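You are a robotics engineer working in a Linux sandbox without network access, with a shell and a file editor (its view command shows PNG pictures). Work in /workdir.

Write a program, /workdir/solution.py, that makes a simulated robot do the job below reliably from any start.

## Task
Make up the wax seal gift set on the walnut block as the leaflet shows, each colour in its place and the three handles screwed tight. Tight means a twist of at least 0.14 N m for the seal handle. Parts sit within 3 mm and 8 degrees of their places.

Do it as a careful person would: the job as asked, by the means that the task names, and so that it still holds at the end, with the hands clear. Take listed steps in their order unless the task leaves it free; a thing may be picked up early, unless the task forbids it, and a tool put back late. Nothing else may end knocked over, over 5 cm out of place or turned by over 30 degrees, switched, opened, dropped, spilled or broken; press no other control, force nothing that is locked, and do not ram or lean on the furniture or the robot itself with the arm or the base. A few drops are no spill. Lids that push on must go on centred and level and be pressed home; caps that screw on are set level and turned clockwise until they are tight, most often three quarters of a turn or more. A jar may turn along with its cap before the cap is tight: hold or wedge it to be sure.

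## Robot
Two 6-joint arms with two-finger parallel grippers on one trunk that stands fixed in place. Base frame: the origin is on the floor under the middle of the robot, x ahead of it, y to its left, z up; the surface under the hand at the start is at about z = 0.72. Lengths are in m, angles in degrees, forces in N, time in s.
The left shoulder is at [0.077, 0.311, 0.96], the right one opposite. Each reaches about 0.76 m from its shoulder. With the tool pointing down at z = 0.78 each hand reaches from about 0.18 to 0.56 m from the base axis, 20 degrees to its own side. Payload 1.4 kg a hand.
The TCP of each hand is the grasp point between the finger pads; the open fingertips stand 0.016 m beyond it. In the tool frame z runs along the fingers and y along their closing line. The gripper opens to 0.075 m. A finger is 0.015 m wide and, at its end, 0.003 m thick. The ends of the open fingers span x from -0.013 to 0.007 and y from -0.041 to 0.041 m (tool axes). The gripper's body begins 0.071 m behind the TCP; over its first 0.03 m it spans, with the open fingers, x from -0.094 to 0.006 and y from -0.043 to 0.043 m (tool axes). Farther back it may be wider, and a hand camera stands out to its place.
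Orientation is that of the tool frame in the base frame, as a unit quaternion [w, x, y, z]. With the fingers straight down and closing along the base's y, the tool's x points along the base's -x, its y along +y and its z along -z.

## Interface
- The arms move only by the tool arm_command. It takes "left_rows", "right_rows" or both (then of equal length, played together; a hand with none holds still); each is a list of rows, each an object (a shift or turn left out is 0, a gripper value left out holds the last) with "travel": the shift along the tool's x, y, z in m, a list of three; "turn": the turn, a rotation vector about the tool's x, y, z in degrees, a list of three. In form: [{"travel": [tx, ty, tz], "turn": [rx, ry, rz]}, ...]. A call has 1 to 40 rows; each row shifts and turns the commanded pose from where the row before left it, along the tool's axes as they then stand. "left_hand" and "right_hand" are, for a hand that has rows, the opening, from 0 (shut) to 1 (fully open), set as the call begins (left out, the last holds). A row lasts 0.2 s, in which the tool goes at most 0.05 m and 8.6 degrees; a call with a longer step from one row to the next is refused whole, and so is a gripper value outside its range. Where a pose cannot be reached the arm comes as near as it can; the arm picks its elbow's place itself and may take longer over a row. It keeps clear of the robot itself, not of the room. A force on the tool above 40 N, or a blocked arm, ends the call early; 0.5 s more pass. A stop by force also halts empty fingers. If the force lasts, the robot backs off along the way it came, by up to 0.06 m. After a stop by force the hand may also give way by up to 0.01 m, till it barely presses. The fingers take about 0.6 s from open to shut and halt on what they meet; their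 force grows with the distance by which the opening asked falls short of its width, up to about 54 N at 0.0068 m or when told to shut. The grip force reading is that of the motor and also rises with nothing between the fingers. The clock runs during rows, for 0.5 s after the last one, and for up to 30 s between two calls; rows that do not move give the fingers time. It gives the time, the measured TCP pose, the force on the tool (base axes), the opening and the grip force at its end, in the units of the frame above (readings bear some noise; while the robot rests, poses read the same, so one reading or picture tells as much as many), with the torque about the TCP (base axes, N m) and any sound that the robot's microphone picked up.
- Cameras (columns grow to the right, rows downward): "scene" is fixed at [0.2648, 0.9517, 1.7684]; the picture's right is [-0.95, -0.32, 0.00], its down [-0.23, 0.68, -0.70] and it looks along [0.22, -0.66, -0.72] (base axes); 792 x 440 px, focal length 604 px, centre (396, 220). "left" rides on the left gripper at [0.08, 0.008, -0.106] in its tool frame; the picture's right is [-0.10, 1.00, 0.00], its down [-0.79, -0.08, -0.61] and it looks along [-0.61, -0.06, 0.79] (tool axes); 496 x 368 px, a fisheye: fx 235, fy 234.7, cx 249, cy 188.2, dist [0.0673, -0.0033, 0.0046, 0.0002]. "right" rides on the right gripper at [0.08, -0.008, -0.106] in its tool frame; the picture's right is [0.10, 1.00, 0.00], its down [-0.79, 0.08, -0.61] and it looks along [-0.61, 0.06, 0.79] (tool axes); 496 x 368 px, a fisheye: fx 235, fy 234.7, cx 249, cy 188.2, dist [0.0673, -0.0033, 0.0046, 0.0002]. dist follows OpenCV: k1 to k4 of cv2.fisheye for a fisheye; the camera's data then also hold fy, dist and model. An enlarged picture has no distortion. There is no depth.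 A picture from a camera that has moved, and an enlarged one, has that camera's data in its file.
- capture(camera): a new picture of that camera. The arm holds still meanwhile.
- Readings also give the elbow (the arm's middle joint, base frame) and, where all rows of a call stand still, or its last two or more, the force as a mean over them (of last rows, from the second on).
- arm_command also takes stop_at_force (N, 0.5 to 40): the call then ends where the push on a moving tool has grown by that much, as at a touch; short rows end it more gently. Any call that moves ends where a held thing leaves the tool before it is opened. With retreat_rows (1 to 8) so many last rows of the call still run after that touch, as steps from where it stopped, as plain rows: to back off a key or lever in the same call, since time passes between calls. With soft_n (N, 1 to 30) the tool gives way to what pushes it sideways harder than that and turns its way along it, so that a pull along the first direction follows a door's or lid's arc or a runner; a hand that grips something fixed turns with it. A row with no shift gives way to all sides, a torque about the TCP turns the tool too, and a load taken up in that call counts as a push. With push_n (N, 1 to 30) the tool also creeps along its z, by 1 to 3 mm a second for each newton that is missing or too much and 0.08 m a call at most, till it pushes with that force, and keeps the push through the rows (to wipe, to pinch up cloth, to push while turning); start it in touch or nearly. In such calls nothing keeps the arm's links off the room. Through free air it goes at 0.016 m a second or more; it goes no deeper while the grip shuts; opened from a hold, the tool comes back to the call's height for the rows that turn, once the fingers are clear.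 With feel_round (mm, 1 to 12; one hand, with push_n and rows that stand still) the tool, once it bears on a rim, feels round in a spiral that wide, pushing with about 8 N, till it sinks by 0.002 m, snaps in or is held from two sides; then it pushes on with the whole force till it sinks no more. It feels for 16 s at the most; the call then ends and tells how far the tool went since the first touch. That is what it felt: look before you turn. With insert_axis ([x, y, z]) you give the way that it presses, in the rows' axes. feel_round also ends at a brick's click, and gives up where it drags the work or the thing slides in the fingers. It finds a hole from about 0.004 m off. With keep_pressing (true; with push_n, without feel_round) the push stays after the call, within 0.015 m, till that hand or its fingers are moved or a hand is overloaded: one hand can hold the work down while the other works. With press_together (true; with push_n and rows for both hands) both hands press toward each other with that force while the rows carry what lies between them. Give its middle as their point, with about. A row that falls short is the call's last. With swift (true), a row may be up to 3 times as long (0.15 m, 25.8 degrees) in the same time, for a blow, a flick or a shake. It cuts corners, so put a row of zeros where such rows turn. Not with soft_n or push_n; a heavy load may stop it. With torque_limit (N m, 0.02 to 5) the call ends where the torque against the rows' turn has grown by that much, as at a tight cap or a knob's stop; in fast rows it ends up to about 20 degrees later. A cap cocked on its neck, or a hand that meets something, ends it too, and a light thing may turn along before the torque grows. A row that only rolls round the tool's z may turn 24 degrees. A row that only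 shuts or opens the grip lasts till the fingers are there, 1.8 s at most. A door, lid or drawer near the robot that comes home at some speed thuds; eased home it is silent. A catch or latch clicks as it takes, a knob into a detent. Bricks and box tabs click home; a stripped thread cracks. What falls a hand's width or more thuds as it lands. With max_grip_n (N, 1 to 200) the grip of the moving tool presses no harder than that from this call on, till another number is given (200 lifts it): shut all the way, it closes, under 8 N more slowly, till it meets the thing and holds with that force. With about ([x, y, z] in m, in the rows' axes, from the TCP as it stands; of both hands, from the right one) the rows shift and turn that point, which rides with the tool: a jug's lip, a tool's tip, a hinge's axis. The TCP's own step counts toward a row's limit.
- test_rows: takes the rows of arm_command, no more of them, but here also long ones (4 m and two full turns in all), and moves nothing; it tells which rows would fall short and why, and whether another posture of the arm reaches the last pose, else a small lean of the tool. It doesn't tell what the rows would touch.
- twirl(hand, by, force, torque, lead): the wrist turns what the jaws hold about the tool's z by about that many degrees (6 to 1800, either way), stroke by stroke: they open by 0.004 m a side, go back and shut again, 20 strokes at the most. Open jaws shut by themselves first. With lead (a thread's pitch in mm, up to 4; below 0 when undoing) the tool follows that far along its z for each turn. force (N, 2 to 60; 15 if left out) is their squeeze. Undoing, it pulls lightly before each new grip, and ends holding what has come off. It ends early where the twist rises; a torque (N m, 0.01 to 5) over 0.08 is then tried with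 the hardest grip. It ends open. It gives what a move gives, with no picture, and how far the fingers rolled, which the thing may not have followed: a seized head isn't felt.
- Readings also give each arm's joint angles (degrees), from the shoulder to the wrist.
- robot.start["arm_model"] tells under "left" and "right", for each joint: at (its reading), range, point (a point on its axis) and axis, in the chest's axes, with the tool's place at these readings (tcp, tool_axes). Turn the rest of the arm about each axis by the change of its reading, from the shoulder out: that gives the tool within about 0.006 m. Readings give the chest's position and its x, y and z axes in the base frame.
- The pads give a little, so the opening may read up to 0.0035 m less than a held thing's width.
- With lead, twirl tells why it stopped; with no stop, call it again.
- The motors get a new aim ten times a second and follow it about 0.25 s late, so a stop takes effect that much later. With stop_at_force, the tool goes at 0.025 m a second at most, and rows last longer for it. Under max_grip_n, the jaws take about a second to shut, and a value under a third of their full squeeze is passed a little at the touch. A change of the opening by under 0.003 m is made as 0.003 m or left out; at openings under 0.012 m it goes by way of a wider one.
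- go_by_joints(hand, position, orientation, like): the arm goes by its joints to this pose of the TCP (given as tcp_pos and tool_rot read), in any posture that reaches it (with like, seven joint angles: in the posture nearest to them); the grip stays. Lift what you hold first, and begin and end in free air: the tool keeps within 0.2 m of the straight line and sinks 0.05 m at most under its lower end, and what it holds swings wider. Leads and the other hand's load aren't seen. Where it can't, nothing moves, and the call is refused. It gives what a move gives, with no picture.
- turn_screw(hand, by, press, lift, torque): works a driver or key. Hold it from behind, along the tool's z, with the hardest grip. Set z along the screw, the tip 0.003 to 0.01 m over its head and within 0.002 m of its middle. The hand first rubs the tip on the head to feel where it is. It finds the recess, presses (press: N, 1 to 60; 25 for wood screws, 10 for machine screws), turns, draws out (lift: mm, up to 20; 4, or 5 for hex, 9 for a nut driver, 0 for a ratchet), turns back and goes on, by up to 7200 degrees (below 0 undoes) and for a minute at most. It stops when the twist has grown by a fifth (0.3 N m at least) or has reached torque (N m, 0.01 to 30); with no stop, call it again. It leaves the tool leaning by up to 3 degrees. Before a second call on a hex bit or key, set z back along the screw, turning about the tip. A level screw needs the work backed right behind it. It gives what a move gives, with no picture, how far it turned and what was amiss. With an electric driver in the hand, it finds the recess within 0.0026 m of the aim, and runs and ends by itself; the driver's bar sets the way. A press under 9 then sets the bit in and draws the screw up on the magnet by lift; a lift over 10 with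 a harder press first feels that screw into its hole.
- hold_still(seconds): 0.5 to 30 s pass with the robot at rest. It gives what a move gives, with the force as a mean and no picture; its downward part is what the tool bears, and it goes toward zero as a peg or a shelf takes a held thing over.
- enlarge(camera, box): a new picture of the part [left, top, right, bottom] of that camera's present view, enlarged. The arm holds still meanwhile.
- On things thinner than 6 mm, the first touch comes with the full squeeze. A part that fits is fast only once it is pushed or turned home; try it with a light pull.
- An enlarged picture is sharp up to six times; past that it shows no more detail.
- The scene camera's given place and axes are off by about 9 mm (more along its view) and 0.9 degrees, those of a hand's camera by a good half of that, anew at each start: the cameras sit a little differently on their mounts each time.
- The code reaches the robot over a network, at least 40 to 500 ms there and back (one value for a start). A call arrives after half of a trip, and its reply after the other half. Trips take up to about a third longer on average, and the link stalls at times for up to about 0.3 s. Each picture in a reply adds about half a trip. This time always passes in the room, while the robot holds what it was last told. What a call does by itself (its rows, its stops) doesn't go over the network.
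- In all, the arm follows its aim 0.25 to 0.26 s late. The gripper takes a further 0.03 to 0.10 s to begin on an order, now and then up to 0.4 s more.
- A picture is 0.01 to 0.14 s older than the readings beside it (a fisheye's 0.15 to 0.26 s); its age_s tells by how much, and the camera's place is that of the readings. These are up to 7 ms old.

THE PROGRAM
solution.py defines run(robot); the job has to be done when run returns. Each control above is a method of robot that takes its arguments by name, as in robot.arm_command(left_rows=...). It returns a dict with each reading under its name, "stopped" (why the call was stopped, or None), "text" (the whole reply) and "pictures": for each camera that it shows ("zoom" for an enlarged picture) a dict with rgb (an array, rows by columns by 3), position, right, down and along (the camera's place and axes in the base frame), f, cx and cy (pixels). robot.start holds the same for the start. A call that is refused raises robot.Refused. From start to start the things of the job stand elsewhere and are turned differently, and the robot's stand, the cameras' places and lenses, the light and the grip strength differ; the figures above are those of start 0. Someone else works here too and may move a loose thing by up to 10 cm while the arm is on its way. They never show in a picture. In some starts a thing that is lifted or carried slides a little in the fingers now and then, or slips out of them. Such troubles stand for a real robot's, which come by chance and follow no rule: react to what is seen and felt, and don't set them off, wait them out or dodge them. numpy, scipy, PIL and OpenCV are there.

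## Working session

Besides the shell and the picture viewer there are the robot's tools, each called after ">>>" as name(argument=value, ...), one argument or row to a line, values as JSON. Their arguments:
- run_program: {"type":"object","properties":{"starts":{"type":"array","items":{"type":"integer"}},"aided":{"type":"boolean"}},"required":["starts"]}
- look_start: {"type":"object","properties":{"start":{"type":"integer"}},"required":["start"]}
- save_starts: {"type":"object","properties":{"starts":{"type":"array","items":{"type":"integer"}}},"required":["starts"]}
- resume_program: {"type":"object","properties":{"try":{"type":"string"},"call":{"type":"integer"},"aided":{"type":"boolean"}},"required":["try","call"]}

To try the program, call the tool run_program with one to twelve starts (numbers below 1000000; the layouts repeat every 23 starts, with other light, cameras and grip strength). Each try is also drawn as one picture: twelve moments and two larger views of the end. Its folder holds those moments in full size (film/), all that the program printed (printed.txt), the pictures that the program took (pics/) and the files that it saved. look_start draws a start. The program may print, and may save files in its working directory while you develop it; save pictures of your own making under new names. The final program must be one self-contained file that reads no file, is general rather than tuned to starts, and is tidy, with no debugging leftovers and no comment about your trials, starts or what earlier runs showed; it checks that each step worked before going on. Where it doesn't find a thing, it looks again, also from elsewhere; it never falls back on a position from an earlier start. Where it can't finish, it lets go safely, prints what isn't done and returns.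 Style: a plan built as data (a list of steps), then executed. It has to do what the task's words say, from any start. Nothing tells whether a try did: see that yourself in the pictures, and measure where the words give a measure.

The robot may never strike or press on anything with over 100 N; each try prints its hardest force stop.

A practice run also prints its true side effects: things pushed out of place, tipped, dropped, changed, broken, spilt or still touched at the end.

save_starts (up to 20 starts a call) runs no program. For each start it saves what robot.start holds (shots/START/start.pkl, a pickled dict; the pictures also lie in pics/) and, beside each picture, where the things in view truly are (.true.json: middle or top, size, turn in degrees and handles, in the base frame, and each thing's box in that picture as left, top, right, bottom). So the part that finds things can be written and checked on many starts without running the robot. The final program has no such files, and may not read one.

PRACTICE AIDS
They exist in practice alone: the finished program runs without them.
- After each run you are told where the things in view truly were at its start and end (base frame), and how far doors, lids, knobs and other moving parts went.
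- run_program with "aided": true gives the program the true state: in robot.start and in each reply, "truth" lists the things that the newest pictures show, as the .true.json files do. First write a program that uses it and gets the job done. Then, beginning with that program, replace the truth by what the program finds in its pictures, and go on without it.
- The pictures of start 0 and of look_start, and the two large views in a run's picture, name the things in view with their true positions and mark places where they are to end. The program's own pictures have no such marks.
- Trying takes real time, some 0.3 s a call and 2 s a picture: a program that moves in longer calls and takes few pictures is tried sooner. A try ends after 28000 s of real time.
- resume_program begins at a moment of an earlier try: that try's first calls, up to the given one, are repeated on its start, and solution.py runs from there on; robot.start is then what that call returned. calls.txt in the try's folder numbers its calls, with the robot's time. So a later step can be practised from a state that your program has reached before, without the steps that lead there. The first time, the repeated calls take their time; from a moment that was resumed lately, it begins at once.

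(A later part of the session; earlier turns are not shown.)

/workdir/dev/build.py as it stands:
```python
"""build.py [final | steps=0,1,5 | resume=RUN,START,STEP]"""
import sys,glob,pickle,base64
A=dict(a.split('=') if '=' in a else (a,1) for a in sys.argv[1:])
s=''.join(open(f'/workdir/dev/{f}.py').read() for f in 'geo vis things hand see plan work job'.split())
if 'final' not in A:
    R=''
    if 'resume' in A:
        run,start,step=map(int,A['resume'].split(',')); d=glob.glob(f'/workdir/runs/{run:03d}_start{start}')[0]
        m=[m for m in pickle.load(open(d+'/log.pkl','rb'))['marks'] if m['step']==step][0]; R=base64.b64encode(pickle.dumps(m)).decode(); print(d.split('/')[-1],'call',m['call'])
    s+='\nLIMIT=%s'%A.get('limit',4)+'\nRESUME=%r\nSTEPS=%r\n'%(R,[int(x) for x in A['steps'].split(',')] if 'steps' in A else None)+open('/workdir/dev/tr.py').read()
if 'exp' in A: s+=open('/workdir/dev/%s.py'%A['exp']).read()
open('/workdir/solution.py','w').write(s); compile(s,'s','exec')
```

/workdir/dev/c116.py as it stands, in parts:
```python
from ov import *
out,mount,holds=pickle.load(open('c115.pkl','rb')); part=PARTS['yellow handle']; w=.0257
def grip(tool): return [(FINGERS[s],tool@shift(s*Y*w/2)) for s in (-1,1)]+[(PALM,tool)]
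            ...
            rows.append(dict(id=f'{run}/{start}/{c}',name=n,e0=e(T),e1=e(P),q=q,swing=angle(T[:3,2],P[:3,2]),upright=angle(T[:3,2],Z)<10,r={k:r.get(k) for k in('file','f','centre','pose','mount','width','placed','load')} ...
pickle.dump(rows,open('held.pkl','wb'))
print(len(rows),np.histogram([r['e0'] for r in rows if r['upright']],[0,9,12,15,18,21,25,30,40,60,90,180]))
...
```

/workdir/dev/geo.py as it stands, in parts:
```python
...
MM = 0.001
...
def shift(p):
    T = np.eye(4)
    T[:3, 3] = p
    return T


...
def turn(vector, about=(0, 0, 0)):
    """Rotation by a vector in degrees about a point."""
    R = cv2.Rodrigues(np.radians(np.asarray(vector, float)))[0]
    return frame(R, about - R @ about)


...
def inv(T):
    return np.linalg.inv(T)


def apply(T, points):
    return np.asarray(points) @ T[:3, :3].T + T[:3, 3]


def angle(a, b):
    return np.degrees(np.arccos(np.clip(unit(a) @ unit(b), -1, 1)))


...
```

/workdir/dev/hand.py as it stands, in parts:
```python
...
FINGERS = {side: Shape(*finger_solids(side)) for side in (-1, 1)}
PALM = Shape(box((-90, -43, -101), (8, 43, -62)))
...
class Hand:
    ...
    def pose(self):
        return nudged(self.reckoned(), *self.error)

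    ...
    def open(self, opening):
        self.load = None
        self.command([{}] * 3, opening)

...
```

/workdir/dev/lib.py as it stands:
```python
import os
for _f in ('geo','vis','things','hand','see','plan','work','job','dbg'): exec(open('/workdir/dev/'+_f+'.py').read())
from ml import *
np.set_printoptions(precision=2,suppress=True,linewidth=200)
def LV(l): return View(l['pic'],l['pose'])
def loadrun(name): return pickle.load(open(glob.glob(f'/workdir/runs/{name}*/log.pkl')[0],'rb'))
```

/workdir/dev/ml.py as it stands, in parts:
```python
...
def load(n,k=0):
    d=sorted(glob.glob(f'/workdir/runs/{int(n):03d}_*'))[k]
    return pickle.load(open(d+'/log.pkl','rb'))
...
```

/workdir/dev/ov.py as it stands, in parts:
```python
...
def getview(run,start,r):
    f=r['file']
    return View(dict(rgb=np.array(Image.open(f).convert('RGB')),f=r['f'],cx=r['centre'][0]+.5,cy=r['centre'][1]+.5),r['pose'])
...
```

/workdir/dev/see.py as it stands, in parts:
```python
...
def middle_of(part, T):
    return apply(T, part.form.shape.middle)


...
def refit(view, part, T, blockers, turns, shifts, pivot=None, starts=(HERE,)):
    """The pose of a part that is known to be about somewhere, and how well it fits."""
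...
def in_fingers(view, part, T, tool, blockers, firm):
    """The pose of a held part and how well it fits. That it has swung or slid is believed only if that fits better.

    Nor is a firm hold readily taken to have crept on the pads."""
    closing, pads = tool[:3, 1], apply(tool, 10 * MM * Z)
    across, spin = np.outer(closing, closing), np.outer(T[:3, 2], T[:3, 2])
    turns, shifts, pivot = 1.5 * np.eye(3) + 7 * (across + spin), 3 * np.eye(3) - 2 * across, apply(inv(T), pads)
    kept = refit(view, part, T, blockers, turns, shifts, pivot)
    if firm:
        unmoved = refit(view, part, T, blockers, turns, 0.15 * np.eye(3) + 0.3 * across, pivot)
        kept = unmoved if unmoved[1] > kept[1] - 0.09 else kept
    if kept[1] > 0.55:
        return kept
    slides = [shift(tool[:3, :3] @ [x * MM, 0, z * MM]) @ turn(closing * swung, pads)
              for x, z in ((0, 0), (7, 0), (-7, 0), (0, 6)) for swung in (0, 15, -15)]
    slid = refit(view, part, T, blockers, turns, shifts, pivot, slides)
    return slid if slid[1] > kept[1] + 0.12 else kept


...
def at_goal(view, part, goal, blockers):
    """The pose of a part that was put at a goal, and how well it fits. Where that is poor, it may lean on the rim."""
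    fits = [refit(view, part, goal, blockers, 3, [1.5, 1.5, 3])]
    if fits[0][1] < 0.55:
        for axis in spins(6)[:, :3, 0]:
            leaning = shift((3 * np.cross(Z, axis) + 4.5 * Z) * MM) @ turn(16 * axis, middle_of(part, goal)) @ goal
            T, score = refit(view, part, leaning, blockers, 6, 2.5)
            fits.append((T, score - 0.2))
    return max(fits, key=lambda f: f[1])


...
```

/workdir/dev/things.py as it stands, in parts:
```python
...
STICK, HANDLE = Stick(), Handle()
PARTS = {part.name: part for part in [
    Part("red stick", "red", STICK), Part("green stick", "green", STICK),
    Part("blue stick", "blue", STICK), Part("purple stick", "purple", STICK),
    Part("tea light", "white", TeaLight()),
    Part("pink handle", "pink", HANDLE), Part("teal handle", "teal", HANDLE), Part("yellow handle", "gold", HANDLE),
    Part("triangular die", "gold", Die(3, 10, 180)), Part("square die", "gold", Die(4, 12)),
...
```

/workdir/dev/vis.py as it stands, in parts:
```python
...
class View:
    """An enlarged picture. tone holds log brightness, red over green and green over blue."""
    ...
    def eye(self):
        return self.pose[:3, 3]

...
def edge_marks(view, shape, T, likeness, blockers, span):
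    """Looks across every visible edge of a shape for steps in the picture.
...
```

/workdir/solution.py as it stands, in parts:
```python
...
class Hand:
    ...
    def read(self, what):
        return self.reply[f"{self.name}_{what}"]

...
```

```bash
cd /workdir/dev; export OMP_NUM_THREADS=1; cat > c117.py <<'E'
from ov import *
import gc
def parts(view, part, T, tool, blockers, firm):
    closing, pads = tool[:3, 1], apply(tool, 10 * MM * Z)
    across, spin = np.outer(closing, closing), np.outer(T[:3, 2], T[:3, 2])
    turns, shifts, pivot = 1.5 * np.eye(3) + 7 * (across + spin), 3 * np.eye(3) - 2 * across, apply(inv(T), pads)
    kept = refit(view, part, T, blockers, turns, shifts, pivot)
    if firm:
        unmoved = refit(view, part, T, blockers, turns, 0.15 * np.eye(3) + 0.3 * across, pivot)
        kept = unmoved if unmoved[1] > kept[1] - 0.09 else kept
    slides = [shift(tool[:3, :3] @ [x * MM, 0, z * MM]) @ turn(closing * swung, pads)
              for x, z in ((0, 0), (7, 0), (-7, 0), (0, 6)) for swung in (0, 15, -15)]
    return kept, refit(view, part, T, blockers, turns, shifts, pivot, slides)
def count(v,T,bl):
    m=edge_marks(v,HANDLE.shape,T,None,bl,1); return len(m[0]) if m else 0
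def endon(v,T): return angle(v.eye-apply(T,50*MM*Z),T[:3,2])
def grip(tool,w): return [(FINGERS[s],tool@shift(s*Y*w/2)) for s in (-1,1)]+[(PALM,tool)]
def show(tag,v,part,T,true,tool,bl):
    k,s=parts(v,part,T,tool,bl,True); nk,ns=count(v,k[0],bl),count(v,s[0],bl)
    old=s if k[1]<=.55 and s[1]>k[1]+.12 else k
    new=s if k[1]<=.55 and s[1]*min(1,ns/nk)>k[1]+.12 else k
    err=lambda P:angle(P[0][:3,2],true[:3,2])
    print(tag,'prior e%.0f true e%.0f | kept q%.2f n%d err%.0f | slid q%.2f n%d err%.0f e%.0f | old %.0f new %.0f'%(endon(v,T),endon(v,true),k[1],nk,err(k),s[1],ns,err(s),endon(v,s[0]),err(old),err(new)),flush=True)
out,mount,holds=pickle.load(open('c115.pkl','rb'))
for c in (751,754,757,760):
    p,tool=out[c]; v=View(p,tool@mount); T=tool@inv(holds[2]); show(c,v,PARTS['yellow handle'],T,T,tool,grip(tool,.0257))
rows=pickle.load(open('held.pkl','rb'))
for i,x in enumerate(rows):
    if x['e1']<13 or (x['upright'] and x['e0']<27 and x['swing']<4 and ('yellow' in x['name'] or i%4==0)):
        gc.collect(); r=x['r']; v=getview(0,0,r); tool=v.pose@inv(r['mount']); part=PARTS[x['name']]; bl=grip(tool,r['width'])+[(PARTS[n].form.shape,T) for n,T in r['placed'].items()]
        true=in_fingers(v,part,tool@inv(r['load'][1]),tool,bl,False)[0] if x['e1']<13 else tool@inv(r['load'][1]); pads=apply(tool,10*MM*Z)
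        if x['e1']<13: T=max((turn(tool[:3,1]*s,pads)@true for s in (-17,17)),key=lambda P:endon(v,P)); show('SWUNG '+x['id'],v,part,T,true,tool,bl)
        else: show('HELD '+x['id']+x['name'][:3],v,part,true,true,tool,bl)
E
timeout 560 python3 c117.py
```

```text
751 prior e21 true e21 | kept q0.60 n112 err0 | slid q0.61 n111 err0 e21 | old 0 new 0
754 prior e21 true e21 | kept q0.54 n114 err0 | slid q0.73 n54 err19 e6 | old 19 new 0
757 prior e21 true e21 | kept q0.57 n118 err1 | slid q0.54 n68 err15 e9 | old 1 new 1
760 prior e21 true e21 | kept q0.60 n113 err0 | slid q0.59 n112 err0 e21 | old 0 new 0
HELD 41/119/825yel prior e23 true e23 | kept q0.64 n101 err0 | slid q0.64 n102 err0 e23 | old 0 new 0
HELD 41/119/828yel prior e23 true e23 | kept q0.60 n108 err0 | slid q0.65 n118 err0 e23 | old 0 new 0
HELD 41/119/831yel prior e23 true e23 | kept q0.62 n112 err0 | slid q0.64 n101 err0 e23 | old 0 new 0
HELD 41/119/834yel prior e23 true e23 | kept q0.65 n110 err0 | slid q0.64 n109 err0 e23 | old 0 new 0
HELD 41/119/837yel prior e23 true e23 | kept q0.61 n114 err1 | slid q0.57 n103 err1 e24 | old 1 new 1
HELD 41/123/357tea prior e24 true e24 | kept q0.61 n111 err0 | slid q0.60 n124 err0 e24 | old 0 new 0
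HELD 41/123/370tea prior e24 true e24 | kept q0.59 n115 err0 | slid q0.55 n110 err0 e24 | old 0 new 0
HELD 41/125/853yel prior e24 true e24 | kept q0.58 n103 err0 | slid q0.61 n59 err20 e9 | old 0 new 0
HELD 41/125/856yel prior e24 true e24 | kept q0.57 n115 err0 | slid q0.57 n115 err0 e24 | old 0 new 0
HELD 41/125/859yel prior e24 true e24 | kept q0.58 n105 err1 | slid q0.57 n107 err1 e23 | old 1 new 1
SWUNG 41/130/328 prior e29 true e13 | kept q0.69 n85 err0 | slid q0.85 n96 err8 e20 | old 0 new 0
SWUNG 41/130/331 prior e29 true e12 | kept q0.84 n84 err0 | slid q0.85 n82 err0 e12 | old 0 new 0
HELD 41/131/957yel prior e22 true e22 | kept q0.62 n111 err0 | slid q0.62 n110 err0 e22 | old 0 new 0
HELD 41/131/960yel prior e22 true e22 | kept q0.57 n117 err0 | slid q0.60 n116 err0 e22 | old 0 new 0
HELD 41/131/963yel prior e22 true e22 | kept q0.54 n110 err0 | slid q0.53 n109 err0 e22 | old 0 new 0
HELD 41/133/705yel prior e24 true e24 | kept q0.64 n114 err0 | slid q0.64 n114 err0 e24 | old 0 new 0
HELD 41/133/708yel prior e24 true e24 | kept q0.64 n121 err0 | slid q0.66 n119 err0 e24 | old 0 new 0
HELD 41/133/711yel prior e24 true e24 | kept q0.58 n122 err0 | slid q0.61 n114 err0 e24 | old 0 new 0
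HELD 41/134/914yel prior e18 true e18 | kept q0.56 n109 err3 | slid q0.62 n112 err4 e21 | old 3 new 3
HELD 41/134/917yel prior e21 true e21 | kept q0.56 n111 err0 | slid q0.62 n118 err1 e21 | old 0 new 0
HELD 41/134/920yel prior e21 true e21 | kept q0.62 n109 err0 | slid q0.62 n112 err0 e21 | old 0 new 0
HELD 43/147/316tea prior e24 true e24 | kept q0.59 n117 err0 | slid q0.59 n117 err0 e25 | old 0 new 0
SWUNG 43/170/264 prior e21 true e5 | kept q0.77 n56 err0 | slid q0.81 n74 err5 e9 | old 0 new 0
SWUNG 43/170/267 prior e22 true e5 | kept q0.77 n74 err1 | slid q0.84 n74 err4 e8 | old 1 new 1
HELD 43/170/300tea prior e23 true e23 | kept q0.57 n121 err0 | slid q0.57 n121 err0 e23 | old 0 new 0
HELD 44/104/609pin prior e24 true e24 | kept q0.60 n117 err0 | slid q0.60 n116 err0 e24 | old 0 new 0
HELD 44/104/622pin prior e24 true e24 | kept q0.57 n110 err2 | slid q0.58 n110 err2 e26 | old 2 new 2
HELD 44/113/543pin prior e22 true e22 | kept q0.48 n111 err0 | slid q0.51 n110 err0 e22 | old 0 new 0
HELD 44/113/555pin prior e23 true e23 | kept q0.50 n106 err2 | slid q0.48 n117 err2 e25 | old 2 new 2
HELD 44/113/567pin prior e25 true e25 | kept q0.54 n115 err0 | slid q0.53 n115 err0 e26 | old 0 new 0
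SWUNG 44/130/334 prior e27 true e10 | kept q0.70 n74 err1 | slid q0.68 n82 err3 e13 | old 1 new 1
SWUNG 44/130/337 prior e29 true e12 | kept q0.85 n82 err1 | slid q0.86 n82 err1 e13 | old 1 new 1
SWUNG 44/170/447 prior e29 true e13 | kept q0.71 n86 err0 | slid q0.71 n85 err0 e13 | old 0 new 0
SWUNG 44/170/450 prior e29 true e13 | kept q0.72 n84 err0 | slid q0.72 n84 err0 e13 | old 0 new 0
HELD 44/93/542pin prior e23 true e23 | kept q0.53 n114 err0 | slid q0.55 n106 err1 e23 | old 0 new 0
HELD 44/93/554pin prior e23 true e23 | kept q0.55 n110 err0 | slid q0.54 n115 err1 e23 | old 0 new 0
HELD 44/93/566pin prior e24 true e24 | kept q0.56 n108 err0 | slid q0.56 n103 err1 e25 | old 0 new 0
HELD 46/211/782yel prior e22 true e22 | kept q0.61 n110 err0 | slid q0.67 n66 err14 e10 | old 0 new 0
HELD 46/211/785yel prior e23 true e23 | kept q0.62 n112 err0 | slid q0.63 n109 err0 e23 | old 0 new 0
HELD 46/211/789yel prior e23 true e23 | kept q0.60 n111 err0 | slid q0.61 n111 err0 e23 | old 0 new 0
HELD 46/215/364tea prior e23 true e23 | kept q0.56 n120 err0 | slid q0.58 n119 err0 e23 | old 0 new 0
HELD 46/215/679yel prior e23 true e23 | kept q0.58 n114 err0 | slid q0.59 n111 err0 e23 | old 0 new 0
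HELD 46/215/682yel prior e23 true e23 | kept q0.61 n118 err0 | slid q0.62 n119 err0 e23 | old 0 new 0
HELD 46/215/685yel prior e23 true e23 | kept q0.59 n110 err1 | slid q0.59 n110 err0 e23 | old 1 new 1
HELD 46/217/915yel prior e24 true e24 | kept q0.62 n114 err0 | slid q0.66 n112 err0 e24 | old 0 new 0
HELD 46/217/918yel prior e24 true e24 | kept q0.58 n112 err0 | slid q0.59 n112 err0 e24 | old 0 new 0
HELD 46/217/921yel prior e24 true e24 | kept q0.58 n105 err0 | slid q0.58 n103 err0 e24 | old 0 new 0
SWUNG 46/218/788 prior e20 true e6 | kept q0.89 n55 err1 | slid q0.90 n57 err0 e6 | old 1 new 1
HELD 46/219/553pin prior e24 true e24 | kept q0.53 n115 err0 | slid q0.55 n115 err0 e24 | old 0 new 0
SWUNG 47/222/457 prior e20 true e5 | kept q0.75 n71 err1 | slid q0.71 n70 err0 e5 | old 1 new 1
SWUNG 47/222/460 prior e20 true e5 | kept q0.69 n71 err1 | slid q0.70 n71 err2 e7 | old 1 new 1
SWUNG 47/227/324 prior e20 true e6 | kept q0.83 n56 err1 | slid q0.84 n54 err3 e8 | old 1 new 1
SWUNG 47/227/327 prior e22 true e8 | kept q0.89 n55 err0 | slid q0.89 n55 err0 e8 | old 0 new 0
HELD 48/228/582pin prior e20 true e20 | kept q0.44 n77 err2 | slid q0.37 n110 err3 e23 | old 2 new 2
HELD 48/232/569pin prior e25 true e25 | kept q0.61 n113 err1 | slid q0.62 n115 err1 e26 | old 1 new 1
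HELD 48/234/803yel prior e25 true e25 | kept q0.57 n112 err0 | slid q0.56 n114 err0 e25 | old 0 new 0
HELD 48/234/806yel prior e25 true e25 | kept q0.59 n112 err0 | slid q0.52 n77 err9 e17 | old 0 new 0
HELD 48/234/809yel prior e25 true e25 | kept q0.58 n112 err1 | slid q0.57 n114 err1 e25 | old 1 new 1
HELD 48/238/408tea prior e24 true e24 | kept q0.56 n111 err0 | slid q0.56 n111 err0 e24 | old 0 new 0
HELD 48/238/420tea prior e24 true e24 | kept q0.52 n116 err3 | slid q0.53 n80 err7 e18 | old 3 new 3
HELD 48/238/758yel prior e24 true e24 | kept q0.61 n102 err0 | slid q0.65 n69 err14 e12 | old 0 new 0
HELD 48/238/761yel prior e25 true e25 | kept q0.60 n109 err0 | slid q0.60 n78 err13 e13 | old 0 new 0
HELD 48/238/764yel prior e25 true e25 | kept q0.57 n105 err0 | slid q0.57 n103 err0 e25 | old 0 new 0
HELD 48/238/767yel prior e25 true e25 | kept q0.60 n110 err0 | slid q0.60 n110 err0 e25 | old 0 new 0
HELD 48/238/770yel prior e25 true e25 | kept q0.59 n105 err1 | slid q0.59 n103 err1 e26 | old 1 new 1
HELD 50/228/558pin prior e20 true e20 | kept q0.51 n105 err1 | slid q0.51 n106 err1 e22 | old 1 new 1
SWUNG 50/239/408 prior e20 true e6 | kept q0.79 n71 err1 | slid q0.74 n63 err2 e7 | old 1 new 1
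SWUNG 50/239/411 prior e26 true e10 | kept q0.68 n75 err4 | slid q0.70 n72 err3 e12 | old 4 new 4
HELD 50/240/782yel prior e23 true e23 | kept q0.64 n100 err0 | slid q0.64 n100 err0 e23 | old 0 new 0
HELD 50/240/785yel prior e23 true e23 | kept q0.63 n106 err0 | slid q0.63 n106 err0 e23 | old 0 new 0
HELD 50/240/788yel prior e23 true e23 | kept q0.62 n109 err0 | slid q0.63 n64 err15 e9 | old 0 new 0
HELD 50/242/543pin prior e24 true e24 | kept q0.60 n112 err0 | slid q0.61 n113 err0 e24 | old 0 new 0
SWUNG 50/245/365 prior e26 true e10 | kept q0.71 n74 err1 | slid q0.85 n56 err5 e5 | old 1 new 1
SWUNG 50/245/369 prior e29 true e12 | kept q0.89 n76 err0 | slid q0.89 n75 err0 e12 | old 0 new 0
```

```bash
cd /workdir/dev; export OMP_NUM_THREADS=1; python3 - <<'E'
s=open('see.py').read()
def rep(a,b):
    global s
    assert s.count(a)==1,a; s=s.replace(a,b)
rep('''    Nor is a firm hold readily taken to have crept on the pads."""''','''    Nor is a firm hold readily taken to have crept on the pads, or a handle to hide behind its bulb."""''')
rep('''    return slid if slid[1] > kept[1] + 0.12 else kept
''','''    end_on = part.form is HANDLE and angle(view.eye - middle_of(part, slid[0]), slid[0][:3, 2]) < 15
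    return slid if slid[1] > kept[1] + 0.12 and not end_on else kept
''')
rep('''    if fits[0][1] < 0.55:
''','''    if fits[0][1] < 0.55 and part.form is not HANDLE:
''')
rep('''Where that is poor, it may lean on the rim."""''','''Where that is poor, it may lean on its pocket's rim."""''')
open('see.py','w').write(s)
E
python3 build.py final; diff old/final051.py ../solution.py; sed -i 's/^rows=\[\]/raise SystemExit\nrows=[]/' c116.py; python3 c116.py | grep -v '\['; cp ../solution.py old/final053.py; ls ../runs | sed 's/.*start//' | sort -n | uniq | tr '\n' ' '
```

```text
1078c1078
<     Nor is a firm hold readily taken to have crept on the pads."""
---
>     Nor is a firm hold readily taken to have crept on the pads, or a handle to hide behind its bulb."""
1091c1091,1092
<     return slid if slid[1] > kept[1] + 0.12 else kept
---
>     end_on = part.form is HANDLE and angle(view.eye - middle_of(part, slid[0]), slid[0][:3, 2]) < 15
>     return slid if slid[1] > kept[1] + 0.12 and not end_on else kept
1100a1102,1112
> def at_goal(view, part, goal, blockers):
>     """The pose of a part that was put at a goal, and how well it fits. Where that is poor, it may lean on its pocket's rim."""
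>     fits = [refit(view, part, goal, blockers, 3, [1.5, 1.5, 3])]
>     if fits[0][1] < 0.55 and part.form is not HANDLE:
>         for axis in spins(6)[:, :3, 0]:
>             leaning = shift((3 * np.cross(Z, axis) + 4.5 * Z) * MM) @ turn(16 * axis, middle_of(part, goal)) @ goal
>             T, score = refit(view, part, leaning, blockers, 6, 2.5)
>             fits.append((T, score - 0.2))
>     return max(fits, key=lambda f: f[1])
> 
> 
1587c1599
<         T, score = refit(view, part, goal, hand.gripper() + self.fixed([name]), 3, [1.5, 1.5, 3])
---
>         T, score = at_goal(view, part, goal, hand.gripper() + self.fixed([name]))
751 False q0.61 swing 0.0 endon 21.4 -> 21.4
751 True q0.60 swing 0.0 endon 21.4 -> 21.4
754 False q0.53 swing 0.5 endon 21.4 -> 21.9
754 True q0.54 swing 0.3 endon 21.4 -> 21.7
757 False q0.58 swing 0.2 endon 21.4 -> 21.6
757 True q0.57 swing 0.5 endon 21.4 -> 21.9
760 False q0.61 swing 0.1 endon 21.4 -> 21.5
760 True q0.60 swing 0.2 endon 21.4 -> 21.6
0 1 2 3 4 5 6 7 8 9 10 11 12 13 14 15 16 17 18 19 20 21 22 24 25 26 28 31 32 33 34 38 41 45 55 56 57 69 71 72 73 74 75 76 77 78 79 80 81 85 86 90 93 94 98 99 101 103 104 105 106 108 111 112 113 115 118 119 120 123 125 130 131 133 134 139 140 147 151 152 158 160 170 177 190 200 201 202 203 204 205 206 207 208 209 210 211 212 213 214 215 216 217 218 219 220 221 222 223 224 225 226 227 228 229 230 231 232 233 234 235 236 237 238 239 240 242 245 247 256 260 261 262 263 264 265 266 267 268 269 270 271 272 273 274 275 276 277 278 280 281 
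```

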